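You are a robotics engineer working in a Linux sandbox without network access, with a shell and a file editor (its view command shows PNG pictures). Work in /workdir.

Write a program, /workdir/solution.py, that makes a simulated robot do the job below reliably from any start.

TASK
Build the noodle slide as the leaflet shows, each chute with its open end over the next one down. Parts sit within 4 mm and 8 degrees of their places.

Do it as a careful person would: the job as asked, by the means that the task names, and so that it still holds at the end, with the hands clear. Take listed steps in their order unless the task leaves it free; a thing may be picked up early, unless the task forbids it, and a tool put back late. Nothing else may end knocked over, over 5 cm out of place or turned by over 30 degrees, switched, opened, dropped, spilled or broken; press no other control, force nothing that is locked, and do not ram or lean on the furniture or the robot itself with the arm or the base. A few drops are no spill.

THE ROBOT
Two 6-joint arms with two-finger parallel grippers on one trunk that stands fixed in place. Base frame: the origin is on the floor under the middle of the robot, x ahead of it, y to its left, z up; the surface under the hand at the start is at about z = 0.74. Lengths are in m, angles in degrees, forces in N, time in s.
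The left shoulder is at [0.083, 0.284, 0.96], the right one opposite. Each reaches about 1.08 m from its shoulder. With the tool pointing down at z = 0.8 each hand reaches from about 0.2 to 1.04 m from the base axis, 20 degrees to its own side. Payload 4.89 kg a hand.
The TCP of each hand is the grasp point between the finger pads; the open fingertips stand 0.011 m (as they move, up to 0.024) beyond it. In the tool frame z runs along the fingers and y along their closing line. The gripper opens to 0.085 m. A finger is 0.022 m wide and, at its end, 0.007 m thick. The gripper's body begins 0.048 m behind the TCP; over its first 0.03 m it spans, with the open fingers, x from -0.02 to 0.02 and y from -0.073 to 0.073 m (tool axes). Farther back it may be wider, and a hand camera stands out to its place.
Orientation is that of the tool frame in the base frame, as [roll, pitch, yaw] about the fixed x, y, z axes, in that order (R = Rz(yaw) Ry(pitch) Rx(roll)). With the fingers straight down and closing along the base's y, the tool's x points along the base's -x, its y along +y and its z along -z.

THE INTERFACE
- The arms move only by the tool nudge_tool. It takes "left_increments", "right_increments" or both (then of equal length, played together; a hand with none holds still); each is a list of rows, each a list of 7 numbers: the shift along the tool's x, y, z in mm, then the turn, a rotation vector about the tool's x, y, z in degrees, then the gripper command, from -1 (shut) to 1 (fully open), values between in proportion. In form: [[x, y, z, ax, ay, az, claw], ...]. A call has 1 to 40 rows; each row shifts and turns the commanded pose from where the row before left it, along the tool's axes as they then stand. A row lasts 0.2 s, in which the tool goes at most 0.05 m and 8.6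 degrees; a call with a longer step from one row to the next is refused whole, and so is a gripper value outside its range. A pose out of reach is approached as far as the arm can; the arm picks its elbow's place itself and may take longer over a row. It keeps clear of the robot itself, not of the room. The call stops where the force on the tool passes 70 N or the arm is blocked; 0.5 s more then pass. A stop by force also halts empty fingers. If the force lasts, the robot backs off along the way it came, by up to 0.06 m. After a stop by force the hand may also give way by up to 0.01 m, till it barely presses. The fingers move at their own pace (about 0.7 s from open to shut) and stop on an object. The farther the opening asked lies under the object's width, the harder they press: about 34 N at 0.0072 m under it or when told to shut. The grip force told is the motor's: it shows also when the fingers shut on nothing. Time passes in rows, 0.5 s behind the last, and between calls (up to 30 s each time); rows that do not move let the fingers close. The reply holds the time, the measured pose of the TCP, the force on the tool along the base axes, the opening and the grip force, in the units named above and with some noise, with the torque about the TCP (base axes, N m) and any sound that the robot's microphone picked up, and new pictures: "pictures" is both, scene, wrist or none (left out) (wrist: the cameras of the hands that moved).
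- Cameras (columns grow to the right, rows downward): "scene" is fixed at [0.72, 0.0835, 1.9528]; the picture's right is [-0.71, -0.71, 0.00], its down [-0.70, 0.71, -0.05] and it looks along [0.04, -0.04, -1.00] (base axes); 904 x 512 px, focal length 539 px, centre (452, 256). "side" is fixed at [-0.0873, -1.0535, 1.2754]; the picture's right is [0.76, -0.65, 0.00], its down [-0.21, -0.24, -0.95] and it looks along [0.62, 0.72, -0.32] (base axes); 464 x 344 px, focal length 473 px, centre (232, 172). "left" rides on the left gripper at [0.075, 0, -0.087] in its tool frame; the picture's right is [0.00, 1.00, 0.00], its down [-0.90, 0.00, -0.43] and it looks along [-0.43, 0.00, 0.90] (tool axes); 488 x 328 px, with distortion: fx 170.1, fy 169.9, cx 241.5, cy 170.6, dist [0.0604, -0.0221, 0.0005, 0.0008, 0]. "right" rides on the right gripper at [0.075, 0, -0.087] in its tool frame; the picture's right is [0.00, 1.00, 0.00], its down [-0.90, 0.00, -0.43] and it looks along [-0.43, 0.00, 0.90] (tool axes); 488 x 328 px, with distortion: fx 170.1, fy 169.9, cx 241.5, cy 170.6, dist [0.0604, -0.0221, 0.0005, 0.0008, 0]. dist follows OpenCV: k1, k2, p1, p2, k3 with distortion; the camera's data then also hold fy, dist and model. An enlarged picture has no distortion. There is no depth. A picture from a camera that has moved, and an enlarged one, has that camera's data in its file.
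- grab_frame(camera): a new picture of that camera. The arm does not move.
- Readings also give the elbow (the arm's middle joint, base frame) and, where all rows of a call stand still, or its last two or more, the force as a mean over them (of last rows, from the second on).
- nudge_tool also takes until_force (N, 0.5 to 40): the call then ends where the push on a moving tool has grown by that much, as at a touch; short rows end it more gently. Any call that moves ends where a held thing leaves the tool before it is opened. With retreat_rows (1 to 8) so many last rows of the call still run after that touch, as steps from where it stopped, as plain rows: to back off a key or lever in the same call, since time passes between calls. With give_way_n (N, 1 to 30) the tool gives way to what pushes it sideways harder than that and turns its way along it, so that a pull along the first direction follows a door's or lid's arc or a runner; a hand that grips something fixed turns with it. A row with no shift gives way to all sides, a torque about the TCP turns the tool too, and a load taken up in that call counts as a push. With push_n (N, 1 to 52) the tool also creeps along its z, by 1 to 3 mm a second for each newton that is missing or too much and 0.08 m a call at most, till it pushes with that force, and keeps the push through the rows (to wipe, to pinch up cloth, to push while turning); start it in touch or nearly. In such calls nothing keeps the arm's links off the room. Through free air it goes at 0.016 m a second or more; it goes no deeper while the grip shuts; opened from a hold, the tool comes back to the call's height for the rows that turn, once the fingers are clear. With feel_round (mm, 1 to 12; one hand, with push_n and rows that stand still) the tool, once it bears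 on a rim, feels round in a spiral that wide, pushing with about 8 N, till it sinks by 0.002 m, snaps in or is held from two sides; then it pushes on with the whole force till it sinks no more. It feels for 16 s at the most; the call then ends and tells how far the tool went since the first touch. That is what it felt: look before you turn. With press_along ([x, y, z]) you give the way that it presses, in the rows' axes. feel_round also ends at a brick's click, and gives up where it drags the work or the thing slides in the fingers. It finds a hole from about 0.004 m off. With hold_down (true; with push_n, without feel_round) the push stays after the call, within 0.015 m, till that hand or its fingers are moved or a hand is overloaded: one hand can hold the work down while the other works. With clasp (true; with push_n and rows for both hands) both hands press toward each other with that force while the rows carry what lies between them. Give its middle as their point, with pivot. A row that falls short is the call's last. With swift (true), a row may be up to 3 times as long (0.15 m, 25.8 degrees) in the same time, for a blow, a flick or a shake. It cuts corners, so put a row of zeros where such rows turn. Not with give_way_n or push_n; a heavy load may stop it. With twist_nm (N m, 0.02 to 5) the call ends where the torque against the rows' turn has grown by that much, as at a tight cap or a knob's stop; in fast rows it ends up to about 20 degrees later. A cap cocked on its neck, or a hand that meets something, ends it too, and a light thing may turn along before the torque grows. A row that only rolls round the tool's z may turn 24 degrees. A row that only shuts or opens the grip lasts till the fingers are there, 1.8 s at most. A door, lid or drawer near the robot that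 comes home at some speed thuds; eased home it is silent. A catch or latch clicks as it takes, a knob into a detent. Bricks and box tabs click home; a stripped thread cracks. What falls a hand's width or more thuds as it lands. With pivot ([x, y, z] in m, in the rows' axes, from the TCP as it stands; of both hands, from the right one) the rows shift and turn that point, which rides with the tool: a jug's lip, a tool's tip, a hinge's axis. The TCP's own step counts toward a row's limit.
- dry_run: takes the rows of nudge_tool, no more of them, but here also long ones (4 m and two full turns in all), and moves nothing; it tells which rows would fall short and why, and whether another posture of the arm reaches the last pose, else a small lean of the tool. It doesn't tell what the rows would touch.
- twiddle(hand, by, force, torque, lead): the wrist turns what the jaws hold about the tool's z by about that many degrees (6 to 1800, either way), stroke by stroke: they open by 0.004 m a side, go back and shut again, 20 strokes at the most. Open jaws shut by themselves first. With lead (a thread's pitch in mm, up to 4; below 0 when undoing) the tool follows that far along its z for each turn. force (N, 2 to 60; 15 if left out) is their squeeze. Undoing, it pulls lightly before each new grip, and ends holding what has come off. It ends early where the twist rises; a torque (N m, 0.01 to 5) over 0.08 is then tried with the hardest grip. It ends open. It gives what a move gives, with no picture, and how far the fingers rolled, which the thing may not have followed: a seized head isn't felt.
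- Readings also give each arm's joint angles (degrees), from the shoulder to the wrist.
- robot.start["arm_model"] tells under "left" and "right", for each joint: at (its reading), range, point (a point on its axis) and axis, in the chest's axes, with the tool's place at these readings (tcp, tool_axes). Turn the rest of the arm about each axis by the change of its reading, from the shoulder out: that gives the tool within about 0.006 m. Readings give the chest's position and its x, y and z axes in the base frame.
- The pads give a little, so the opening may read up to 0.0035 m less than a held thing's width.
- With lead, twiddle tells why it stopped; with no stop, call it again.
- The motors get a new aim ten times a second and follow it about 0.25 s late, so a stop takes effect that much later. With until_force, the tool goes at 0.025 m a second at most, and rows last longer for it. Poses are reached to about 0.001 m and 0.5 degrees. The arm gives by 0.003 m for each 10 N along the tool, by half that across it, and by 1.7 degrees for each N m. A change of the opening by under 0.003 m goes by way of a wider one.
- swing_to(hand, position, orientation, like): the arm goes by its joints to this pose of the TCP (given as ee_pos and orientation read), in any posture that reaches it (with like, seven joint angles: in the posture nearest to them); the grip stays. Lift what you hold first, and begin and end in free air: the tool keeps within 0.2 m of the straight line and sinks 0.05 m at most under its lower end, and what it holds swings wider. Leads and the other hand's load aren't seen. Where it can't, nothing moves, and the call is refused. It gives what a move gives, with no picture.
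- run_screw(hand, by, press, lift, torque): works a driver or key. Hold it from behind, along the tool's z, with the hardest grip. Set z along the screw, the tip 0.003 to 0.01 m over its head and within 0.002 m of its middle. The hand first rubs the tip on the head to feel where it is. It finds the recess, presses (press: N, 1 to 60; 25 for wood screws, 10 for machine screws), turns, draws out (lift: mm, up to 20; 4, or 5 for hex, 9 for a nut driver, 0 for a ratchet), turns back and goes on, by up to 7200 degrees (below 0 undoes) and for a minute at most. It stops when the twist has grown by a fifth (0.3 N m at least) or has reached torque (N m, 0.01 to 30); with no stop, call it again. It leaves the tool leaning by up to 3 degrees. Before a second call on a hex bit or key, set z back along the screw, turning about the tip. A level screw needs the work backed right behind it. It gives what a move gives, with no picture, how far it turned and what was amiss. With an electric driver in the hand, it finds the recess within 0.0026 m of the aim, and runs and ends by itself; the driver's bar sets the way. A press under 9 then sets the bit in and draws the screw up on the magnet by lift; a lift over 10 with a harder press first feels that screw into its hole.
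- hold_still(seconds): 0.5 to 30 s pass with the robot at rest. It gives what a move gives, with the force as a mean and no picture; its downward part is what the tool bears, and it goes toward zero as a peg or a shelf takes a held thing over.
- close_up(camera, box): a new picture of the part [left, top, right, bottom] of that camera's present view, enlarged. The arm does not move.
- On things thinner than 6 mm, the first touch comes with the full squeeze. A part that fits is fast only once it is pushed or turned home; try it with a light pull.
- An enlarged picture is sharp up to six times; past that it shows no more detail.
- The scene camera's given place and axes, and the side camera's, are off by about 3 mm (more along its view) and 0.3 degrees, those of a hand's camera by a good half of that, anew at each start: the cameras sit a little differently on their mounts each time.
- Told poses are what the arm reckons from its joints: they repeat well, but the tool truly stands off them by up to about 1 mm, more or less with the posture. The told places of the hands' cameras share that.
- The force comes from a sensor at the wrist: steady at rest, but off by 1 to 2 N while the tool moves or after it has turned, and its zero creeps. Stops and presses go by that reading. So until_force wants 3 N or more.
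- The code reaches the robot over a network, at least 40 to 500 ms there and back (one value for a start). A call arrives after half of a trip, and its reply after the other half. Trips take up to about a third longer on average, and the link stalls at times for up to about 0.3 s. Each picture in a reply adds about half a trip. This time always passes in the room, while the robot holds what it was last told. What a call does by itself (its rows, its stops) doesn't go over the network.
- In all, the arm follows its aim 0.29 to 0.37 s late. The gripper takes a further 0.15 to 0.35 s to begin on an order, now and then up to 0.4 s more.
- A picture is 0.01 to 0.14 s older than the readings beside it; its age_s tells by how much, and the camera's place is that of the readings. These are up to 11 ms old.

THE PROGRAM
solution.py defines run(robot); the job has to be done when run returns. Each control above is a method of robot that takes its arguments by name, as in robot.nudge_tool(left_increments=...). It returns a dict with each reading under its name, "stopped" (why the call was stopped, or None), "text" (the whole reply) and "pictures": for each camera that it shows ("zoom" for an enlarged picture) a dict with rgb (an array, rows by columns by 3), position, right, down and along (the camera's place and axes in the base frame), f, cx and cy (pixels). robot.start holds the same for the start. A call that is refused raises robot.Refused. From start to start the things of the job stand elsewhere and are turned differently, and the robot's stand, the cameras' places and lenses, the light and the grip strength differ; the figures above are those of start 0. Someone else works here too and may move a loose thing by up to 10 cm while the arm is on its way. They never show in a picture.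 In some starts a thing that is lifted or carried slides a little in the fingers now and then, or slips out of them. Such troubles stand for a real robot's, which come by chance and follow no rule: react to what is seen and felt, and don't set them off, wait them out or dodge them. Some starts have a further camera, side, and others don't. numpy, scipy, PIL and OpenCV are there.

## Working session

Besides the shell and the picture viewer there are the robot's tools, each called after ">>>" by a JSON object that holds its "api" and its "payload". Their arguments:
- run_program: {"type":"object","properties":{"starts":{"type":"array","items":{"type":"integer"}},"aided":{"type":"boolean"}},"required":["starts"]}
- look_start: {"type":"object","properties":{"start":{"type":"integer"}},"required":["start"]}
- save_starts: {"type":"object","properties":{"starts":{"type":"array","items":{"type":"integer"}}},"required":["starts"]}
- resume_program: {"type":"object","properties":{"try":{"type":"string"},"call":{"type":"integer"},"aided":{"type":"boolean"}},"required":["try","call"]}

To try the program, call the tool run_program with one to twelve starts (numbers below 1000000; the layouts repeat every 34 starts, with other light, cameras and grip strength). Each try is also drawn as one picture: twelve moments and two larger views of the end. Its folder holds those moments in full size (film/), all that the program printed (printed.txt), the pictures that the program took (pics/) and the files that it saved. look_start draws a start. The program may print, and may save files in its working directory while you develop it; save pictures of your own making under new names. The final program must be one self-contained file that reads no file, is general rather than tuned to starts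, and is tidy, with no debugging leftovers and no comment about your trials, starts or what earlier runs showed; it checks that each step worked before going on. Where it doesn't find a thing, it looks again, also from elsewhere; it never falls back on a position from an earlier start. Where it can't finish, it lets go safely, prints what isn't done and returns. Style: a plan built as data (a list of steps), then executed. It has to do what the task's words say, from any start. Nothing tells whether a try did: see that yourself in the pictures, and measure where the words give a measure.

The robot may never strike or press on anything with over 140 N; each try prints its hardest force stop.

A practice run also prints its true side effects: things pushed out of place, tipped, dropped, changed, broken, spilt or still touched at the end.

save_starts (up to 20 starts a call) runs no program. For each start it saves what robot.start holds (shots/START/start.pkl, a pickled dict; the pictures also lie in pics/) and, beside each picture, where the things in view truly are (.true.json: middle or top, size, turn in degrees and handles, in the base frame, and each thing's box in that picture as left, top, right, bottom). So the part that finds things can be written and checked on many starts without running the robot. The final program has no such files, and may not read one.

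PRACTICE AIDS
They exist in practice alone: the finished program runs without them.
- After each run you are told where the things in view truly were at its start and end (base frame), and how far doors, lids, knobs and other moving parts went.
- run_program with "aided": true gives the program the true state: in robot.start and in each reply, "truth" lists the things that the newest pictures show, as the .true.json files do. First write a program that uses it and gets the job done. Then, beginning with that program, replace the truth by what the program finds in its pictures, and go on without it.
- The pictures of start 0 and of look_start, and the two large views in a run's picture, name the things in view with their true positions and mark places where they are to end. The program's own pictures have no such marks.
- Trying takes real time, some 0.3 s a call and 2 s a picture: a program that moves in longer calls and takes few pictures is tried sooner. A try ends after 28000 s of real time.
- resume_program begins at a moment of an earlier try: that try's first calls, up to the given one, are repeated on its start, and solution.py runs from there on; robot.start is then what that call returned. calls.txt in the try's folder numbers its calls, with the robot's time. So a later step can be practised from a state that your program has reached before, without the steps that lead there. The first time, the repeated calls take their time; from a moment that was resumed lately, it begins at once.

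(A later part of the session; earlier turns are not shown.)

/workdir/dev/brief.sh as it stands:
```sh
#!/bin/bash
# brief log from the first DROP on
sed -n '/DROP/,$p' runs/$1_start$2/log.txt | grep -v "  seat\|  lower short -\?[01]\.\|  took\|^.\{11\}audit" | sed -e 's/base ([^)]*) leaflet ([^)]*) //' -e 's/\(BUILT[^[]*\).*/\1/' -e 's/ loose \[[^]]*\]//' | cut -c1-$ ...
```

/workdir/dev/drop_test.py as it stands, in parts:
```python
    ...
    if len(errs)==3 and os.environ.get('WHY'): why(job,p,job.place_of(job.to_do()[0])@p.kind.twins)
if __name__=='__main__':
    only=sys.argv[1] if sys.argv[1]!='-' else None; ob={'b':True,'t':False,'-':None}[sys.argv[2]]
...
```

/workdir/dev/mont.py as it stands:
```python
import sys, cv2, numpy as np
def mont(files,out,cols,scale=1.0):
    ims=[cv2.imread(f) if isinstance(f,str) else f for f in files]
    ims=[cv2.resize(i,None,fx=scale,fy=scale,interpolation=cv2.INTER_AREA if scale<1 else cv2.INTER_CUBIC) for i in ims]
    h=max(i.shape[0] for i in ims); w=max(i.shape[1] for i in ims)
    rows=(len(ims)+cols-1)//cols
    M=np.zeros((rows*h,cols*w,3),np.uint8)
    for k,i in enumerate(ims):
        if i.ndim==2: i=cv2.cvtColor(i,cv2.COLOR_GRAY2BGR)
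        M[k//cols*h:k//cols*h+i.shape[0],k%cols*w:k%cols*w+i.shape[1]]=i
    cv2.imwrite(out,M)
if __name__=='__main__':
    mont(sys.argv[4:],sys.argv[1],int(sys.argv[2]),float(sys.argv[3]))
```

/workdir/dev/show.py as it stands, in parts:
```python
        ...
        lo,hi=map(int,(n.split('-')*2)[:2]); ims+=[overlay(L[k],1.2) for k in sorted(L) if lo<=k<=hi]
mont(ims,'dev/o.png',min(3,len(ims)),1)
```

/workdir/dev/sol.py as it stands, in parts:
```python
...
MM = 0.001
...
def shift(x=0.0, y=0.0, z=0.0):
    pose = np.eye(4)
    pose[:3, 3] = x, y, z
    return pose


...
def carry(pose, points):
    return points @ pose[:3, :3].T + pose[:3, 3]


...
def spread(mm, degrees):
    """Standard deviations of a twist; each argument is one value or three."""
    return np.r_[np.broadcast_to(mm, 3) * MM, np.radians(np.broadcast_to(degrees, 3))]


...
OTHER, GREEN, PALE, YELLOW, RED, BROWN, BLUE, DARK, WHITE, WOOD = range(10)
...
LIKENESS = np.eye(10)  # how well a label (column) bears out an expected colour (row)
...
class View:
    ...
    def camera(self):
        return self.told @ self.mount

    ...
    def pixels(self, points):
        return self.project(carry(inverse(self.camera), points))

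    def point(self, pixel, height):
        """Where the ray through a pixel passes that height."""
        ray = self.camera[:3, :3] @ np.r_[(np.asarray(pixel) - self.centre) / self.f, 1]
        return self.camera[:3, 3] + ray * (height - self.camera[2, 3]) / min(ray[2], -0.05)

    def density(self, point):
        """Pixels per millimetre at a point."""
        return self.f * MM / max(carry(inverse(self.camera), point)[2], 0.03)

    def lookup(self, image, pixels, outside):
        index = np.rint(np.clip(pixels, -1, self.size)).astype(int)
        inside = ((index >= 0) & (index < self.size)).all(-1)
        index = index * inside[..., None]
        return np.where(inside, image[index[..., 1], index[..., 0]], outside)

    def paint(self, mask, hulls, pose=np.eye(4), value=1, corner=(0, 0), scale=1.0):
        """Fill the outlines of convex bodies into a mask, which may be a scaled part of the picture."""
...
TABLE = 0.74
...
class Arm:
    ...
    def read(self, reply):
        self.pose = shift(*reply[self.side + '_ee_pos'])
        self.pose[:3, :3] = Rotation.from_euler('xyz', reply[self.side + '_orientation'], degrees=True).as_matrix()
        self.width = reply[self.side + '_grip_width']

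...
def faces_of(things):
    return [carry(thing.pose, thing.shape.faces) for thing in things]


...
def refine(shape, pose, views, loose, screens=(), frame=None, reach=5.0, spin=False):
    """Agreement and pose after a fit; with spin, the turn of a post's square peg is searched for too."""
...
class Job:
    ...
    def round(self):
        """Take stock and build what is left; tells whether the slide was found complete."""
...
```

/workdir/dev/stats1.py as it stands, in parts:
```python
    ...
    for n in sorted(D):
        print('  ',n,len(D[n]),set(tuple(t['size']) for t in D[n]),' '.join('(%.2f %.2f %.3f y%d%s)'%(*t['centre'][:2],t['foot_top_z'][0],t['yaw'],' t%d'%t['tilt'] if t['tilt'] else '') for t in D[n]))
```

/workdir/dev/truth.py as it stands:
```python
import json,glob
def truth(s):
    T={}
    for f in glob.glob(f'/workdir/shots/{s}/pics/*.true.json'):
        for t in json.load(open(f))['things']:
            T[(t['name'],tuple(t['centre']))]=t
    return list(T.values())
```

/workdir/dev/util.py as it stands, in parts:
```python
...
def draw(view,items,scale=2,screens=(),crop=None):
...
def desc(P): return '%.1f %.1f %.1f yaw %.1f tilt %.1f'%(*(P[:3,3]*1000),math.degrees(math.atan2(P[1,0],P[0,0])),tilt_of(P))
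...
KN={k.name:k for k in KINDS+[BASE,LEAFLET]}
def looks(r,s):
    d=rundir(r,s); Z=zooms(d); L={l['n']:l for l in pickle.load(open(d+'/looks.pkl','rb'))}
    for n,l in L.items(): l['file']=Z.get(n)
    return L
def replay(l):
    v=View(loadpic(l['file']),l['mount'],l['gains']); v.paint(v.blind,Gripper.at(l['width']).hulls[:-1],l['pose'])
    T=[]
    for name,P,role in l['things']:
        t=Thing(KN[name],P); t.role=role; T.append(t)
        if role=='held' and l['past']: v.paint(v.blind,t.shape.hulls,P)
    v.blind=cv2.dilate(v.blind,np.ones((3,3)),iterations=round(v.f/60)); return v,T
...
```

```bash
cd /workdir && (time timeout 570 python3 dev/drop_test.py - b "range(0,16)" > /tmp/a.txt 2>&1 & timeout 570 python3 dev/drop_test.py - b "range(16,32)" > /tmp/b.txt 2>&1; wait); cat /tmp/a.txt /tmp/b.txt
```

```text
ok   0 k13 chute 1001.2 -198.8 769.9 yaw 81.1 tilt 78.0 BASE(139,99) 8s  ch:r15>(668,-183) ch:r45/w23/c7>(984,-526) | ch:r50/w6/c8
ok   1 k7 long post 807.2 -103.7 769.7 yaw -127.5 tilt 90.0 BASE(12,97) 5s  lo:r2/w26/c6>(701,-148) | lo:l45/w26/c3
ok   2 k13 chute 967.2 -77.8 759.6 yaw 121.8 tilt 16.0 BASE(147,104) 10s  ch:l16>(673,-81) ch:r14>(673,-461) |
ok   3 k12 chute 897.5 -106.3 769.9 yaw -149.3 tilt 78.0 BASE(154,57) 42s  ch:r0>(936,-442) ch:l0>(721,550) ch:r64/w5/c8>(802,-475) | ch:r27/w6/c8 ch:r12/w23/c7>(833,-425) ch:r33/w4/c6>(663,178)
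ok   4 k11 chute 733.8 -212.0 769.9 yaw -172.0 tilt 78.0 BASE(139,-97) 4s  ch:l59/w5/c6>(826,437) | ch:l18/w5/c8
ok   5 k10 short post 944.1 139.9 756.0 yaw -125.4 tilt 0.0 BASE(-86,97) 42s  sh:l15>(980,505) lo:l15>(900,525) lo:l15>(820,525) sh:l15>(740,525) |
ok   6 k7 long post 937.4 24.4 769.7 yaw 8.3 tilt 90.0 BASE(-119,53) 6s  lo:l6/w12/c7>(707,50) | lo:r45/w26/c3
ok   7 k15 spout 886.6 75.6 756.0 yaw 89.1 tilt 0.0 BASE(-87,59) 110s  ch:l16>(981,460) ch:r16>(956,-491) ch:l16>(781,500) ch:l8>(701,500) sh:r15>(840,-474) sh:l15>(900,485) lo:l15>(860,545) lo:l15>(920,585) sh:r0>(660,-474) lo:r0>(780,-514) lo:l30>(860,625) lo:l15>(980,625) lo:l15>(740,625) sp:l16/w
ok   8 k11 chute 779.3 -223.2 769.9 yaw 23.6 tilt 78.0 BASE(144,-69) 6s  ch:r33/w4/c6>(701,382) ch:r27/w6/c8>(949,-581) | ch:l33/w40/c5
ok   9 k6 short post 739.9 -151.9 769.7 yaw -160.3 tilt 90.0 BASE(80,-101) 8s  sh:r45>(655,-109) |
ok   10 k12 chute 781.2 -309.5 759.6 yaw -73.6 tilt 16.0 BASE(149,-55) 28s  ch:r0>(915,-623) ch:r0>(657,351) |
ok   11 k2 long post 981.4 135.6 769.7 yaw 59.3 tilt 90.0 BASE(-144,106) 14s  lo:l20/w26/c6>(980,443) | lo:l10/w26/c6>(716,-73) lo:l45/w26/c3
ok   12 k9 short post 950.4 50.7 769.7 yaw -60.8 tilt 90.0 BASE(-90,71) 38s  lo:l30>(655,-9) lo:l15>(975,410) sh:r0>(815,-529) lo:r0>(735,-529) lo:r15>(655,-529) lo:l30>(815,430) sh:l30>(655,430) |
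ok   13 k14 chute 824.5 -26.1 769.9 yaw 142.5 tilt 78.0 BASE(1,89) 14s  ch:r0>(936,-447) ch:r33/w4/c6>(804,-470) |
ok   14 k2 long post 970.8 170.9 769.7 yaw 121.6 tilt 90.0 BASE(-93,78) 10s  lo:l45/w26/c3>(975,515) |
ok   15 k14 chute 779.5 -265.4 769.9 yaw 167.5 tilt 78.0 BASE(136,-104) 31s  ch:r15>(854,-618) ch:r0>(707,-636) ch:l45>(887,356) ch:r52/w6/c11>(745,459) | ch:l59/w5/c8>(707,436) ch:r45/w4/c7 ch:l0>(708,435) ch:r45/w4/c7
ok   16 k8 long post 867.0 -61.1 769.7 yaw -120.0 tilt 90.0 BASE(20,66) 7s  lo:l1/w26/c6>(850,58) ch:r45/w4/c6>(953,-517) | lo:l45/w26/c3
ok   17 k11 chute 788.9 -142.5 769.9 yaw -80.6 tilt 78.0 BASE(109,-62) 13s  ch:l59/w5/c6>(821,432) | ch:l0>(666,-100)
ok   18 k14 chute 772.7 -165.3 769.9 yaw 107.3 tilt 78.0 BASE(130,-80) 3s  ch:r33/w4/c7>(800,-528) |
ok   19 k9 short post 720.8 196.6 769.7 yaw -63.8 tilt 90.0 BASE(102,-78) 6s  sh:l60/w26/c3>(725,530) |
ok   20 k14 chute 822.4 -219.9 759.6 yaw -81.4 tilt 16.0 BASE(147,-60) 29s  ch:r21>(667,-176) ch:r15>(961,-536) ch:r0>(668,-556) ch:l31>(726,455) | ch:l23/w5/c6
ok   21 k4 long post 810.5 23.1 769.7 yaw -52.6 tilt 90.0 BASE(87,87) 9s  lo:l4/w26/c6>(705,0) | lo:l30/w26/c3
ok   22 k12 chute 842.1 -98.1 792.9 yaw -50.0 tilt 177.0 BASE(143,-29) 29s  ch:r0>(673,-88) ch:l8>(945,536) ch:r45/w26/c7>(794,-405) | ch:r21/w40/c4 ch:r33/w4/c6>(673,178)
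ok   23 k0 water wheel 821.1 -39.6 778.3 yaw -53.5 tilt 60.0 BASE(107,-13) 12s  lo:l15>(980,515) ch:r45/w4/c6>(944,-424) |
ok   24 k6 short post 753.6 -142.8 769.7 yaw -53.3 tilt 90.0 BASE(105,-98) 6s  sh:r45/w26/c4>(750,-539) |
ok   25 k8 long post 896.0 136.7 756.0 yaw -64.5 tilt 0.0 BASE(-85,48) 8s  lo:l15>(980,505) |
ok   26 k13 chute 787.6 -210.6 769.9 yaw -1.5 tilt 78.0 BASE(139,-89) 37s  ch:r0>(667,-93) ch:l0>(666,45) ch:r15>(668,-93) ch:l0>(803,465) ch:r0>(940,-528) ch:l33/w4/c6>(668,-113) |
ok   27 k0 water wheel 848.5 -79.7 778.3 yaw 32.2 tilt 60.0 BASE(82,15) 13s  lo:l15>(920,485) |
ok   28 k10 short post 762.3 -172.3 756.0 yaw 41.2 tilt 0.0 BASE(73,-88) 12s  sh:r0>(765,-579) ch:r27/w6/c8>(949,-581) |
ok   29 k14 chute 884.9 -187.6 769.9 yaw -143.8 tilt 78.0 BASE(70,27) 28s  ch:r16>(658,-113) ch:r0>(930,-568) ch:l16>(736,405) ch:l51/w6/c11>(656,425) | ch:r45/w40/c4 ch:l23/w5/c6
ok   30 k1 cup 919.6 -36.9 756.0 yaw 102.3 tilt 0.0 BASE(-114,85) 14s  cu:r8>(660,335) |
ok   31 k8 long post 896.5 121.8 769.7 yaw 55.5 tilt 90.0 BASE(-86,88) 41s  lo:l15>(980,465) sh:r0>(760,-474) lo:r0>(920,-474) lo:r15>(980,-514) lo:l15>(900,485) lo:l17/w26/c6>(790,444) | lo:l30/w26/c3
real	6m20.453s
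user	6m48.378s
sys	0m0.275s
```

```bash
cd /workdir && dev/brief.sh 017 51 210 | head -32; echo; dev/brief.sh 017 68 210 | tail -22; echo;  dev/brief.sh 017 53 250 | head -40
```

```text
 174   301 DROP long post (829.9 10.2 837.7 y22.0 t0.3)
 175   303 SETBACK the long post is not in the fingers [] (732.1 189.5 743.3 y47.9 t0.3)
 192   332 survey 3s missing [] built 5 odd [('long post', '(788.8 49.3 770.6 y99.3 t92.5)', 'ERR [ 20.2   9.  -26.3] y7.3 t92.5/51')]
 192   332   choose 0.1s ('right', 'long post', '(677.0 322.7 742.0 y-7.9 t0.1)', 'w26 c0.0 slant 15', False)
 194   340   inspect 1 [0.76, 0.76] (676.9 321.3 743.7 y38.3 t0.2) ERR [ 0.9 -0.6 -0.3] y0.3 t0.2/0
 194   340   choose 0.0s ('right', 'long post', '(676.9 321.3 743.7 y38.3 t0.2)', 'w26 c0.0 slant 15', False)
 206   361   hold [0.71, 0.73] False w25.7 [1.1 -0.4 2.0 | -0.4 -0.2 -0.7] ERR [ 0.4 -0.5  0.9] y-2.6 t0.3/0
 216   377 BUILT 3 long post fourth peg 
 216   377   choose 0.1s ('right', 'short post', '(623.7 191.9 742.2 y-18.6 t0.0)', 'w26 c0.0 slant 0', False)
 218   382   inspect 1 [0.7, 0.7] (623.7 192.3 742.5 y-25.4 t0.0) ERR [-0.3 -0.7  2.5] y-0.4 t0.0/0
 218   382   choose 0.0s ('right', 'short post', '(623.7 192.3 742.5 y-25.4 t0.0)', 'w26 c0.0 slant 0', False)
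 227   400 DROP short post (762.8 6.4 830.8 y-67.5 t0.2)
 228   402 SETBACK the short post is not in the fingers [] (623.7 192.3 742.4 y-25.6 t0.1)
 249   442 survey 4s missing [] built 6 odd [('short post', '(707.1 70.4 756.6 y-89.2 t91.7)', 'ERR [ 0.1 -0.8  2.9] y-0.2 t91.7/90'), ('long post', '(705.1 -289.0 755.1 y170.8 t89.1)', 'ERR [-152.1  -89.6  -40
 249   442   choose 0.1s ('left', 'short post', '(721.6 452.2 742.2 y-29.2 t0.1)', 'w26 c0.4 slant 15', False)
 252   453   inspect 1 [0.77, 0.77] (719.6 454.1 741.7 y-31.9 t0.1) ERR [-1.4  0.1  1.7] y0.1 t0.1/0
 252   453   choose 0.0s ('left', 'short post', '(719.6 454.1 741.7 y-31.9 t0.1)', 'w26 c0.4 slant 15', False)
 264   475   hold [0.62, 0.63] False w25.7 [0.3 0.4 0.3 | 0.0 -0.0 -0.1] ERR [-0.4  0.9  1.1] y0.4 t0.2/0
 274   492 BUILT 3 short post fifth peg 
 274   492   choose 0.1s ('left', 'long post', '(819.3 353.4 741.9 y11.1 t0.1)', 'w26 c0.0 slant 15', False)
 276   497   inspect 1 [0.68, 0.7] (818.3 353.0 743.2 y10.5 t0.3) ERR [ 0.3 -0.2 -0.8] y-0.5 t0.3/0
 276   497   choose 0.0s ('left', 'long post', '(818.3 353.0 743.2 y10.5 t0.3)', 'w26 c0.0 slant 15', False)
 285   515    text: ['heard: thud']
 285   515 DROP long post (930.0 99.3 857.1 y-0.6 t0.3)
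 286   517 SETBACK the long post is not in the fingers [] (818.3 353.0 743.2 y10.5 t0.3)
 308   568 survey 4s missing [] built 7 odd [('short post', '(707.1 70.4 756.6 y-89.2 t91.7)', 'ERR [ 0.1 -0.8  2.9] y-0.2 t91.7/90'), ('long post', '(987.0 127.8 756.3 y-2.5 t90.8)', 'ERR [-0.8 -1.1  2.7] y-0.
 308   568   choose 2.4s ('right', 'long post', '(779.1 -290.3 755.7 y156.1 t89.8)', 'w26 c6.0 slant 1', '(707.0 115.0 753.7 y-90.0 t90.0)')
 315   588 SETBACK a long post is not where it was [0.03, 0.35, 0.26, 0.03] (776.0 -255.2 758.5 y-4.7 t93.7)
 336   636 survey 3s missing [] built 7 odd [('short post', '(707.1 70.4 756.6 y-89.2 t91.7)', 'ERR [ 0.1 -0.8  2.9] y-0.2 t91.7/90'), ('long post', '(987.0 127.8 756.3 y-2.5 t90.8)', 'ERR [-0.8 -1.1  2.7] y-0.
 336   636   choose 2.9s ('right', 'long post', '(708.1 -290.9 760.4 y172.5 t96.7)', 'w26 c6.0 slant 7', '(707.0 115.0 753.7 y-90.0 t90.0)')
 339   647 SETBACK a long post is not where it was [0.03] (702.6 -292.1 760.5 y167.5 t96.7)
 360   695 survey 4s missing [] built 7 odd [('short post', '(707.1 70.4 756.6 y-89.2 t91.7)', 'ERR [ 0.1 -0.8  2.9] y-0.2 t91.7/90'), ('long post', '(987.0 127.8 756.3 y-2.5 t90.8)', 'ERR [-0.8 -1.1  2.7] y-0.

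1233  2903   choose 1.0s None
1240  2923   inspect None [0.15, 0.4, 0.21, 0.37, 0.21] (848.7 -26.5 767.8 y120.7 t71.5) ERR [  9.1   1.6 -30.5] y-2.3 t71.5/52
1240  2923   choose 1.0s None
1247  2944   inspect None [0.14, 0.39, 0.21, 0.31, 0.22] (849.3 -25.6 765.6 y117.8 t68.8) ERR [  9.2   2.3 -31.2] y-5.2 t68.8/52
1247  2944   choose 0.9s None
1254  2966   inspect None [0.12, 0.43, 0.22, 0.29, 0.2] (860.7 -46.0 765.3 y-56.9 t67.6) ERR [ 14.9  -8.8 -31.1] y-179.9 t67.6/52
1254  2966   choose 0.9s None
1261  2986   inspect None [0.12, 0.43, 0.22, 0.33, 0.23] (846.7 -24.2 765.5 y121.1 t67.9) ERR [  6.4   4.2 -31.2] y-1.9 t67.9/52
1261  2986   choose 0.9s None
1268  3006   inspect None [0.14, 0.43, 0.23, 0.28, 0.25] (860.1 -43.7 765.5 y-56.3 t68.9) ERR [ 14.6  -6.8 -31. ] y-179.3 t68.9/52
1268  3006   choose 0.9s None
1275  3026   inspect None [0.14, 0.42, 0.38, 0.42, 0.2] (848.0 -25.5 767.7 y121.3 t71.6) ERR [  8.3   2.8 -30.7] y-1.7 t71.6/52
1275  3026 SETBACK no chute could be brought to the second peg [0.14, 0.42, 0.38, 0.42] (862.8 -19.8 776.6 y107.9 t94.0)
1288  3054 survey 5s missing [] built 14 odd [('chute', '(857.3 4.1 754.9 y120.4 t0.0)', 'ERR [  0.4  23.4 -28.8] y-2.6 t0.0/52')]
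1288  3054   choose 4.3s None
1292  3076 SETBACK a chute is not where it was [0.16, 0.17] (850.0 26.9 757.9 y125.2 t17.5)
1307  3110 survey 6s missing [] built 14 odd [('chute', '(864.2 -25.7 765.0 y122.5 t64.2)', 'ERR [ 24.    1.5 -31.3] y-0.5 t64.2/52')]
1307  3110   choose 1.0s None
1313  3126   inspect 3 [0.54, 0.46, 0.41, 0.39, 0.38] (860.5 -30.5 774.1 y122.3 t67.8) ERR [ 20.6  -2.7 -23.4] y-0.7 t67.8/52
1313  3126   choose 1.0s None
1313  3126 SETBACK no grip is free on a chute [] (853.5 -19.8 776.8 y123.4 t68.6)
1314  3135 END cpu 398 built 14

 394   662 DROP chute (836.5 71.7 950.4 y179.0 t0.5)
 395   664 SETBACK the chute is not in the fingers [] (954.3 -180.6 744.4 y105.0 t0.1)
 423   735 survey 7s missing [] built 11 odd [('chute', '(855.2 55.6 758.6 y132.2 t15.5)', 'ERR [-1.   0.8  1. ] y0.2 t15.5/16'), ('short post', '(774.9 -73.3 758.4 y135.4 t95.8)', 'ERR [ 47.6 -81.3 -96.1] y-44.6 t95.8/11'), ('long post', '(799.2 -15
 423   735   choose 1.9s ('left', 'chute', '(855.2 55.6 758.6 y132.2 t15.5)', 'w4 c9.7 slant 16', '(903.9 555.8 740.0 y-105.0 t0.0)')
 429   750   inspect 3 [0.72, 0.72, 0.66, 0.66, 0.66] (855.4 56.1 758.2 y132.0 t15.9) ERR [-1.   1.   0.6] y-0.0 t15.9/16
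 429   750   choose 0.8s ('left', 'chute', '(855.4 56.1 758.2 y132.0 t15.9)', 'w4 c9.7 slant 16', '(903.9 555.8 740.0 y-105.0 t0.0)')
 437   767 SETBACK there is no clear way for the left arm [] (855.4 56.1 758.2 y132.0 t15.9)
 438   770 SETBACK there is no clear way for the left arm [] (855.4 56.1 758.2 y132.0 t15.9)
 440   779    stopped: stopped in row 28 (left hand): the held thing left the tool; the commanded pose is now the measured one
 440   779 SETBACK the chute is not in the fingers [] (855.4 56.1 758.2 y132.0 t15.9)
 457   815 survey 8s missing [] built 11 odd [('chute', '(898.6 -79.1 746.2 y176.5 t16.1)', 'ERR [-1.8  1.2  2.5] y-0.5 t16.1/16'), ('chute', '(763.9 -40.5 744.3 y-178.9 t17.5)', 'ERR [  16.  -48. -120.] y-1.9 t17.5/15'), ('long post', '(729.4 38.7 7
 457   815   choose 4.8s None
 464   836 SETBACK a long post is not where it was [0.11, 0.47, 0.08, 0.14] (762.5 26.4 759.1 y-20.3 t90.0)
 479   865 survey 5s missing [] built 11 odd [('chute', '(898.6 -79.1 746.2 y176.5 t16.1)', 'ERR [-1.8  1.2  2.5] y-0.5 t16.1/16'), ('chute', '(763.9 -40.5 744.3 y-178.9 t17.5)', 'ERR [  18.  -48. -120.] y-2.9 t17.5/12'), ('long post', '(784.3 -28.4 
 479   865   choose 5.0s None
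 483   886   inspect None [0.01] (784.3 -28.4 755.4 y95.2 t89.6) ERR [-12.9 -50.6 -40.3] y6.2 t89.6/0
 483   886   choose 6.1s None
 491   917   inspect None [0.55, 0.23, 0.15, 0.15, 0.12] (732.8 12.8 774.3 y174.2 t98.3) ERR [ -0.   25.1 -28.8] y-5.8 t98.3/5
 491   917   choose 2.9s ('left', 'long post', '(944.3 11.2 768.4 y145.4 t89.6)', 'w12 c7.0 slant 21', '(705.6 -69.1 753.7 y-75.0 t90.0)')
 494   930 SETBACK a long post is not where it was [0.02] (944.4 7.7 770.2 y145.8 t91.1)
 509   960 survey 6s missing [] built 11 odd [('chute', '(898.6 -79.1 746.2 y176.5 t16.1)', 'ERR [-1.8  1.2  2.5] y-0.5 t16.1/16'), ('short post', '(778.2 -76.5 758.4 y64.4 t96.2)', 'ERR [ 52.8 -99.7 -96.2] y-26.6 t96.2/18'), ('long post', '(733.7 26
 509   960   choose 1.6s ('left', 'chute', '(770.2 -4.1 742.2 y2.3 t0.1)', 'w40 c0.4 slant 8', '(688.1 -96.9 740.0 y45.0 t0.0)')
 510   967    text: ['heard: thud']
 516   980   inspect None [0.02, 0.32, 0.22, 0.06, 0.22] (770.2 -4.1 742.2 y2.3 t0.1) ERR [  4.9 109.8  -3.5] y167.3 t0.1/72
 516   980   choose 0.1s ('left', 'long post', '(733.7 26.4 754.8 y-18.2 t0.0)', 'w26 c0.0 slant 0', False)
 522   999   inspect 3 [0.07, 0.6, 0.48, 0.07, 0.5] (739.4 -51.8 754.7 y-165.0 t79.5) ERR [-4.4 11.8  2.3] y-45.0 t79.5/105
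 522   999   choose 2.6s ('left', 'long post', '(739.4 -51.8 754.7 y-165.0 t79.5)', 'w26 c6.0 slant 13', '(706.0 -43.6 753.7 y-30.0 t90.0)')
 532  1028   hold [0.45, 0.48] 0.54 w25.7 [-2.5 0.0 6.7 | 0.1 7.3 -0.8] ERR [ -6.4 -10.6  -1.4] y38.8 t82.3/96
 539  1041   set down (706.0 -43.6 753.7 y-30.0 t90.0)
 539  1041   choose 3.0s ('left', 'long post', '(706.0 -43.6 753.7 y-30.0 t90.0)', 'w26 c1.0 slant 0', '(706.0 -43.6 753.7 y-30.0 t90.0)')
 545  1062   inspect 3 [0.56, 0.78, 0.76, 0.56, 0.76] (670.5 -106.1 752.6 y148.8 t90.3) ERR [ 0.2 -0.2 -0.6] y-0.2 t90.3/90
 545  1062   choose 2.6s ('left', 'long post', '(670.5 -106.1 752.6 y148.8 t90.3)', 'w26 c6.0 slant 1', '(706.0 -43.6 753.7 y-30.0 t90.0)')
 555  1092   hold [0.7, 0.69] False w25.7 [-0.2 -0.2 -0.2 | -0.0 -0.1 0.4] ERR [-0.8  0.1  0.2] y2.7 t89.9/89
 562  1104   set down (706.0 -43.6 753.7 y-30.0 t90.0)
 562  1104   choose 2.8s ('left', 'long post', '(706.0 -43.6 753.7 y-30.0 t90.0)', 'w26 c1.0 slant 0', '(706.0 -43.6 753.7 y-30.0 t90.0)')
 568  1124   inspect 3 [0.75, 0.75, 0.71, 0.71, 0.71] (703.8 -41.7 752.6 y-29.8 t89.7) ERR [-0.1 -0.2 -0.1] y-0.8 t89.7/90
 568  1124   choose 2.4s ('left', 'long post', '(703.8 -41.7 752.6 y-29.8 t89.7)', 'w26 c6.0 slant 3', '(706.0 -43.6 753.7 y-30.0 t90.0)')
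 578  1144   hold [0.71, 0.72] False w25.7 [0.1 0.0 0.3 | -0.1 -0.1 0.8] ERR [-1.2  0.2 -0.3] y16.0 t90.0/90
 585  1155   set down (706.0 -43.6 753.7 y-30.0 t90.0)
 585  1155   choose 3.0s ('left', 'long post', '(706.0 -43.6 753.7 y-30.0 t90.0)', 'w26 c1.0 slant 0', '(706.0 -43.6 753.7 y-30.0 t90.0)')
```

```bash
cd /workdir && cat > dev/t.py <<'EOF'
from util import *
import time
def anywhere(kind, point, views, unknowns, count=400):
    random = np.random.default_rng(0)
    cloud = random.permutation(kind.shape.cloud)[:100] - kind.shape.middle
    maps = [cv2.GaussianBlur(np.float32(np.where(unknown, 0.3, np.isin(view.labels, kind.colours))), (0, 0), view.density(point))
            for view, unknown in zip(views, unknowns)]
    poses = np.tile(np.eye(4), (count, 1, 1)); poses[:, :3, :3] = Rotation.random(count, random).as_matrix()
    poses[:, :3, 3] = point + random.normal(0, 15 * MM, (count, 3))
    scores = np.zeros(count)
    for size in np.geomspace(1, 0.08, 70):
        trials = poses.copy()
        trials[:, :3, :3] = Rotation.from_rotvec(random.normal(0, 0.35 * size, (count, 3))).as_matrix() @ poses[:, :3, :3]
        trials[:, :3, 3] += random.normal(0, 10 * MM * size, (count, 3))
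        points = cloud @ trials[:, :3, :3].transpose(0, 2, 1) + trials[:, None, :3, 3]
        marks = sum(view.lookup(image, view.pixels(points), 0.3).mean(1) for view, image in zip(views, maps))
        poses[marks > scores], scores = trials[marks > scores], np.maximum(marks, scores)
    o=np.argsort(-scores)
    return poses[o] @ shift(*-kind.shape.middle), scores[o]
def test(r,s,ns,name):
    L=looks(r,s); VT=[replay(L[n]) for n in ns]; views=[v for v,_ in VT]; T=VT[0][1]; kind=KN[name]
    c=views[-1].point(views[-1].size/2,.77)
    part=min([t for t in T if t.kind is kind and t.role=='loose'],key=lambda t:np.linalg.norm(t.middle-c)); others=[t for t in T if t is not part]
    U=[]
    for v in views:
        u=v.blind.copy()
        for o in others:
            if o.kind.colours==kind.colours: v.paint(u,o.shape.hulls,o.pose)
        U.append(u)
    t0=time.time(); P,S=anywhere(kind,part.middle,views,U); print('search %.1fs'%(time.time()-t0),S[[0,5,20,100]].round(2))
    tr=min([t for t in L[ns[-1]]['truth'] if t['name']==name],key=lambda t:np.linalg.norm(part.middle-t['centre'])); print('true',tr['centre'],tr['yaw'],tr['tilt'])
    scr=faces_of(others); out=[]
    for p,sc in zip(P[:16],S):
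        q,pp=refine(kind.shape,p,views,spread(10,15),scr,reach=6,spin=True); out.append((q,pp))
        print('%.2f %.2f'%(sc,q),desc(p),'->',desc(pp),(carry(pp,kind.shape.middle)-tr['centre']).round(3))
    print('%.1fs'%(time.time()-t0))
    pp=max(out,key=lambda e:e[0])[1]
    return [draw(v,[(kind.shape,pp)],1,scr) for v in views]
if __name__=='__main__':
    for s,lo,hi in ((68,1234,1240),(53,484,491),(53,511,516)):
        L=looks(17,s); print(s,[(n,L[n]['by']) for n in sorted(L) if lo<=n<=hi])
    g=lambda s,lo,hi:[n for n,l in sorted(looks(17,s).items()) if lo<=n<=hi][:3]
    ims=test(17,68,g(68,1234,1240),'chute')+test(17,53,g(53,484,491),'long post')
    mont(ims,'dev/o.png',3,1)
EOF
python3 dev/t.py
```

```text
68 [(1235, 'inspect'), (1237, '<genexpr>'), (1239, '<genexpr>'), (1240, 'inspect')]
53 [(486, 'inspect'), (488, '<genexpr>'), (490, '<genexpr>'), (491, 'inspect')]
53 [(511, 'inspect'), (513, '<genexpr>'), (515, '<genexpr>'), (516, 'inspect')]
search 0.6s [2.82 2.78 2.73 2.57]
true [0.859, -0.023, 0.804] 123.0 52
2.82 0.22 869.4 -9.5 735.5 yaw -140.8 tilt 65.5 -> 879.1 -7.5 726.0 yaw -143.3 tilt 64.5 [ 0.038  0.025 -0.073]
2.82 0.19 881.2 -5.0 710.7 yaw -163.1 tilt 64.7 -> 882.7 -3.2 715.5 yaw -166.6 tilt 65.1 [ 0.042  0.028 -0.084]
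2.81 0.28 893.0 -4.9 730.3 yaw 73.3 tilt 68.4 -> 900.8 -23.1 731.3 yaw 50.3 tilt 77.7 [ 0.031  0.016 -0.065]
2.78 0.17 897.0 13.6 751.2 yaw -115.5 tilt 122.8 -> 894.5 16.7 751.0 yaw -114.5 tilt 121.2 [ 0.025  0.029 -0.067]
2.78 0.34 876.5 -5.4 720.2 yaw 53.2 tilt 59.0 -> 884.7 -3.0 711.9 yaw 51.9 tilt 58.9 [ 0.04   0.026 -0.078]
2.78 0.24 896.0 -4.2 743.1 yaw 70.2 tilt 78.4 -> 889.6 -2.9 740.8 yaw 74.4 tilt 73.3 [ 0.015  0.03  -0.054]
2.77 0.21 870.2 10.5 715.0 yaw 40.4 tilt 65.4 -> 868.9 16.5 713.2 yaw 44.1 tilt 73.3 [ 0.027  0.032 -0.081]
2.76 0.19 872.5 11.5 712.5 yaw 34.3 tilt 63.4 -> 878.6 13.6 707.8 yaw 36.5 tilt 61.7 [ 0.035  0.032 -0.083]
2.76 0.28 892.2 17.5 749.8 yaw 69.5 tilt 116.2 -> 891.8 22.5 745.4 yaw 70.9 tilt 116.1 [ 0.022  0.029 -0.064]
2.76 0.12 912.1 31.4 717.4 yaw 90.8 tilt 116.0 -> 919.2 32.8 719.6 yaw 91.4 tilt 116.1 [ 0.047  0.041 -0.09 ]
2.76 0.35 894.1 23.7 742.2 yaw 51.2 tilt 114.1 -> 898.9 18.7 730.8 yaw 47.4 tilt 110.6 [ 0.029  0.024 -0.076]
2.75 0.36 894.4 23.1 744.0 yaw 50.6 tilt 117.6 -> 893.2 25.0 734.1 yaw 60.8 tilt 113.5 [ 0.025  0.03  -0.074]
2.75 0.17 864.1 5.8 722.3 yaw 28.4 tilt 58.0 -> 866.9 5.1 715.3 yaw 28.6 tilt 56.2 [ 0.022  0.028 -0.074]
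2.74 0.26 868.2 -3.8 732.1 yaw 33.8 tilt 58.8 -> 875.4 -14.5 740.2 yaw 22.8 tilt 54.3 [ 0.029  0.015 -0.048]
2.74 0.31 869.2 -7.3 734.8 yaw 27.8 tilt 60.0 -> 878.0 -3.6 722.1 yaw 36.7 tilt 59.4 [ 0.033  0.026 -0.068]
2.74 0.28 868.5 -5.5 732.7 yaw 29.3 tilt 58.4 -> 869.5 -18.0 742.5 yaw 29.6 tilt 59.7 [ 0.021  0.016 -0.048]
2.2s
search 0.6s [2.22 2.18 2.14 2.05]
true [0.737, 0.029, 0.797] -90.0 5
2.22 0.10 754.2 10.7 748.9 yaw -55.4 tilt 34.4 -> 743.6 11.2 754.0 yaw -32.3 tilt 32.5 [-0.001  0.003 -0.008]
2.21 0.11 752.5 14.2 753.1 yaw -64.5 tilt 33.6 -> 751.5 16.5 757.2 yaw -27.7 tilt 33.5 [ 0.001  0.007 -0.005]
2.21 0.11 750.4 16.2 755.1 yaw -50.8 tilt 32.3 -> 741.3 18.7 761.8 yaw -44.7 tilt 30.9 [-0.005  0.009  0.001]
2.20 0.11 751.7 12.0 752.3 yaw -73.5 tilt 34.8 -> 752.5 13.5 758.2 yaw -90.1 tilt 36.0 [ 0.001  0.004 -0.005]
2.18 0.09 754.1 7.8 746.7 yaw -2.2 tilt 34.3 -> 755.5 9.5 748.1 yaw 12.7 tilt 34.8 [ 0.003 -0.001 -0.014]
2.18 0.14 749.7 15.8 760.7 yaw -65.7 tilt 36.8 -> 750.6 15.7 759.9 yaw -100.9 tilt 38.1 [-0.     0.009 -0.004]
2.17 0.13 757.3 9.8 747.7 yaw -42.1 tilt 36.3 -> 746.5 10.1 754.4 yaw -65.7 tilt 37.8 [-0.002  0.004 -0.009]
2.17 0.11 744.5 19.8 752.1 yaw -54.2 tilt 26.2 -> 733.3 24.1 747.5 yaw -78.1 tilt 19.8 [-0.004  0.009 -0.01 ]
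2.17 0.17 725.7 54.1 822.9 yaw -138.6 tilt 140.8 -> 724.5 55.9 824.0 yaw -120.2 tilt 137.0 [ 0.001  0.002 -0.004]
2.16 0.15 767.8 5.2 743.9 yaw 73.7 tilt 38.5 -> 766.6 3.8 740.5 yaw 58.1 tilt 36.3 [ 0.01  -0.01  -0.023]
2.16 0.12 756.7 9.7 741.4 yaw -80.7 tilt 31.8 -> 755.1 10.3 746.9 yaw -66.6 tilt 32.6 [ 0.004 -0.001 -0.015]
2.16 0.15 768.2 4.0 741.5 yaw 85.7 tilt 37.6 -> 766.4 3.8 740.8 yaw 147.4 tilt 36.4 [ 0.01  -0.01  -0.022]
2.16 0.14 723.2 51.3 824.5 yaw -73.8 tilt 146.8 -> 726.5 49.9 820.6 yaw -114.1 tilt 146.7 [ 0.003  0.002 -0.012]
2.15 0.16 727.1 55.7 824.9 yaw -71.3 tilt 145.7 -> 723.8 58.0 829.6 yaw -94.1 tilt 146.1 [-0.006  0.007 -0.002]
2.15 0.12 763.7 3.6 743.2 yaw -10.0 tilt 37.9 -> 757.3 6.9 743.8 yaw -22.1 tilt 32.9 [ 0.005 -0.005 -0.018]
2.15 0.13 763.1 6.9 739.1 yaw -91.5 tilt 36.5 -> 770.5 2.1 733.0 yaw -100.8 tilt 40.2 [ 0.012 -0.01  -0.032]
7.8s
```

View /workdir/dev/o.png

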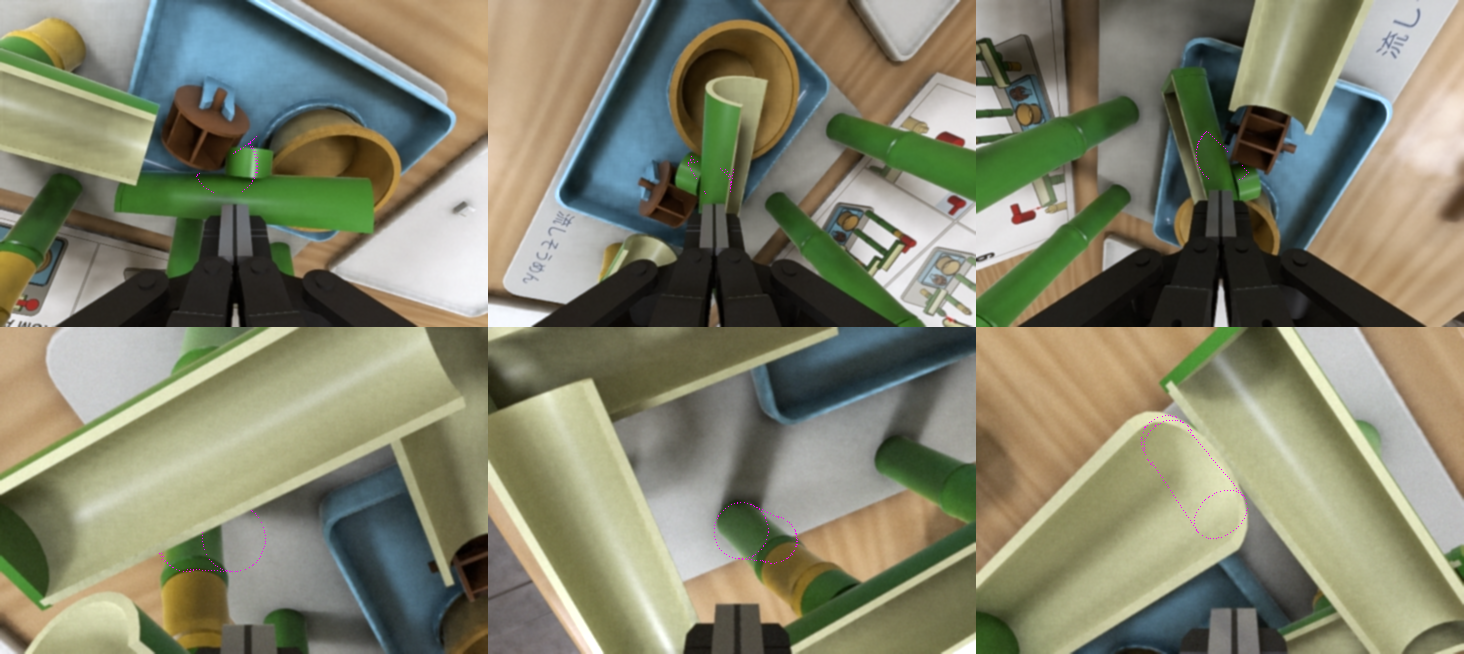

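```bash
cd /workdir && python3 - <<'EOF'
s=open('dev/t.py').read()
i=s.index('def anywhere'); j=s.index('def test')
s=s[:i]+'''def anywhere(kind, point, views, unknowns, count=400):
    shape, random = kind.shape, np.random.default_rng(0)
    areas = np.linalg.norm(np.cross(shape.faces[:, 1] - shape.faces[:, 0], shape.faces[:, 2] - shape.faces[:, 0]), axis=1)
    picks = np.searchsorted(np.cumsum(areas), (np.arange(200) + 0.5) / 200 * areas.sum())
    spots = np.einsum('nk,nkj->nj', random.dirichlet([1, 1, 1], len(picks)), shape.faces[picks]) - shape.middle
    def cover(poses):
        turns = poses[:, :3, :3].transpose(0, 2, 1)
        points, normals = spots @ turns + poses[:, None, :3, 3], shape.normals[picks] @ turns
        total = -1000 * np.maximum(TABLE - points[..., 2].min(1), 0)
        for view, unknown in zip(views, unknowns):
            rays, pixels = view.camera[:3, 3] - points, view.pixels(points)
            sizes = np.maximum((rays * normals).sum(-1), 0) / (rays * rays).sum(-1) ** 1.5 * math.dist(view.camera[:3, 3], point) ** 2
            worth = 2 * LIKENESS[shape.colours[picks], view.lookup(view.labels, pixels, OTHER)] - 1
            total += (sizes * worth * (view.lookup(unknown, pixels, 1) == 0)).sum(1)
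        return total
    poses = np.tile(np.eye(4), (count, 1, 1)); poses[:, :3, :3] = Rotation.random(count, random).as_matrix()
    poses[:, :3, 3] = point + random.normal(0, 15 * MM, (count, 3))
    scores = cover(poses)
    for size in np.geomspace(1, 0.08, 70):
        trials = poses.copy()
        trials[:, :3, :3] = Rotation.from_rotvec(random.normal(0, 0.35 * size, (count, 3))).as_matrix() @ poses[:, :3, :3]
        trials[:, :3, 3] += random.normal(0, 10 * MM * size, (count, 3))
        marks = cover(trials)
        poses[marks > scores], scores = trials[marks > scores], np.maximum(marks, scores)
    o=np.argsort(-scores)
    return poses[o] @ shift(*-kind.shape.middle), scores[o]
'''+s[j:]
s=s.replace("+test(17,53,g(53,484,491),'long post')","+test(17,53,g(53,517,522),'long post')+test(17,53,g(53,424,429),'chute')").replace('P[:16]','P[:8]')
open('dev/t.py','w').write(s)
EOF
python3 dev/t.py | tail -n +4
```

```text
search 2.7s [89.98 84.56 75.96 63.02]
true [0.859, -0.023, 0.804] 123.0 52
89.98 0.63 842.4 -21.3 792.2 yaw 124.1 tilt 49.8 -> 841.9 -24.1 793.3 yaw 123.4 tilt 51.2 [0.    0.001 0.001]
88.78 0.63 840.4 -29.5 800.2 yaw 122.9 tilt 60.0 -> 841.9 -24.1 793.3 yaw 123.4 tilt 51.2 [0.    0.001 0.001]
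88.42 0.58 842.3 -33.3 798.2 yaw 120.1 tilt 66.1 -> 841.1 -25.6 794.2 yaw 123.6 tilt 54.9 [-0.     0.     0.001]
86.67 0.49 850.4 -35.4 786.8 yaw -48.8 tilt 55.9 -> 850.1 -32.6 788.4 yaw -51.9 tilt 51.1 [ 0.002  0.001 -0.002]
86.04 0.63 841.0 -16.5 789.4 yaw 129.2 tilt 55.6 -> 842.0 -24.0 793.2 yaw 123.5 tilt 51.4 [0.    0.001 0.001]
84.56 0.17 853.7 -33.6 831.1 yaw -70.2 tilt 160.7 -> 853.1 -34.5 826.8 yaw -64.8 tilt 153.5 [-0.002 -0.001  0.006]
84.01 0.15 869.0 -8.6 827.9 yaw 121.4 tilt 159.1 -> 865.4 -9.2 830.6 yaw 123.5 tilt 158.3 [0.004 0.005 0.008]
82.93 0.42 851.8 -32.7 787.4 yaw -49.3 tilt 49.0 -> 849.8 -35.8 792.1 yaw -48.9 tilt 51.7 [ 0.003 -0.003  0.002]
3.9s
search 2.3s [85.04 80.6  72.63 52.11]
true [0.732, -0.024, 0.76] 60.0 105
85.04 0.76 715.5 19.8 778.2 yaw 17.2 tilt 106.9 -> 719.1 14.8 771.2 yaw 23.5 tilt 104.9 [-0.001  0.     0.   ]
84.07 0.76 718.3 16.3 774.3 yaw 172.4 tilt 109.0 -> 719.1 14.8 771.1 yaw 174.2 tilt 104.9 [-0.001  0.     0.   ]
83.87 0.60 738.2 -52.5 759.1 yaw -169.7 tilt 76.3 -> 739.9 -52.2 752.9 yaw -164.8 tilt 75.9 [-0.004  0.011  0.003]
82.66 0.60 737.2 -46.4 755.3 yaw 111.3 tilt 66.4 -> 739.8 -52.1 753.0 yaw 56.2 tilt 75.9 [-0.004  0.011  0.003]
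81.06 0.77 716.1 23.4 770.0 yaw 34.8 tilt 97.3 -> 719.1 14.8 771.1 yaw 163.6 tilt 104.9 [-0.001  0.     0.   ]
80.60 0.60 737.1 -51.3 755.6 yaw 50.5 tilt 73.2 -> 739.8 -52.1 753.0 yaw 54.9 tilt 75.9 [-0.004  0.011  0.003]
79.79 0.61 739.7 -53.8 751.0 yaw -140.8 tilt 75.0 -> 739.8 -52.1 753.0 yaw -122.3 tilt 75.9 [-0.004  0.011  0.003]
78.64 0.76 714.1 20.8 787.0 yaw 15.8 tilt 111.0 -> 719.1 14.8 771.2 yaw 30.9 tilt 105.0 [-0.001  0.     0.   ]
5.4s
search 2.4s [95.51 89.86 85.31 76.34]
true [0.863, 0.048, 0.776] 132.0 16
95.51 0.30 845.6 52.6 776.0 yaw 128.3 tilt 14.1 -> 850.3 61.4 773.1 yaw 129.3 tilt 6.6 [-0.012  0.011  0.018]
93.48 0.31 852.6 56.3 769.2 yaw 130.5 tilt 5.6 -> 849.3 62.1 769.6 yaw 129.9 tilt 0.9 [-0.011  0.011  0.014]
91.30 0.41 847.5 66.2 766.2 yaw 132.1 tilt 12.1 -> 847.3 65.5 763.7 yaw 131.6 tilt 11.2 [-0.01   0.011  0.007]
90.24 0.15 851.2 32.4 779.6 yaw -89.4 tilt 32.1 -> 842.7 29.2 783.7 yaw -86.7 tilt 23.7 [-0.025 -0.008  0.025]
89.93 0.21 858.2 36.3 792.7 yaw -79.3 tilt 39.4 -> 847.0 29.8 788.4 yaw -75.8 tilt 23.9 [-0.022 -0.008  0.029]
89.86 0.31 841.4 61.2 764.8 yaw 138.0 tilt 20.7 -> 846.2 64.7 763.8 yaw 135.2 tilt 13.3 [-0.01   0.011  0.007]
89.58 0.32 855.0 59.8 769.2 yaw 128.6 tilt 6.1 -> 850.2 61.2 768.8 yaw 130.5 tilt 1.8 [-0.01   0.009  0.013]
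89.23 0.26 855.7 52.2 772.7 yaw 118.0 tilt 13.4 -> 852.5 53.5 770.9 yaw 125.1 tilt 5.8 [-0.009  0.004  0.015]
3.3s
```

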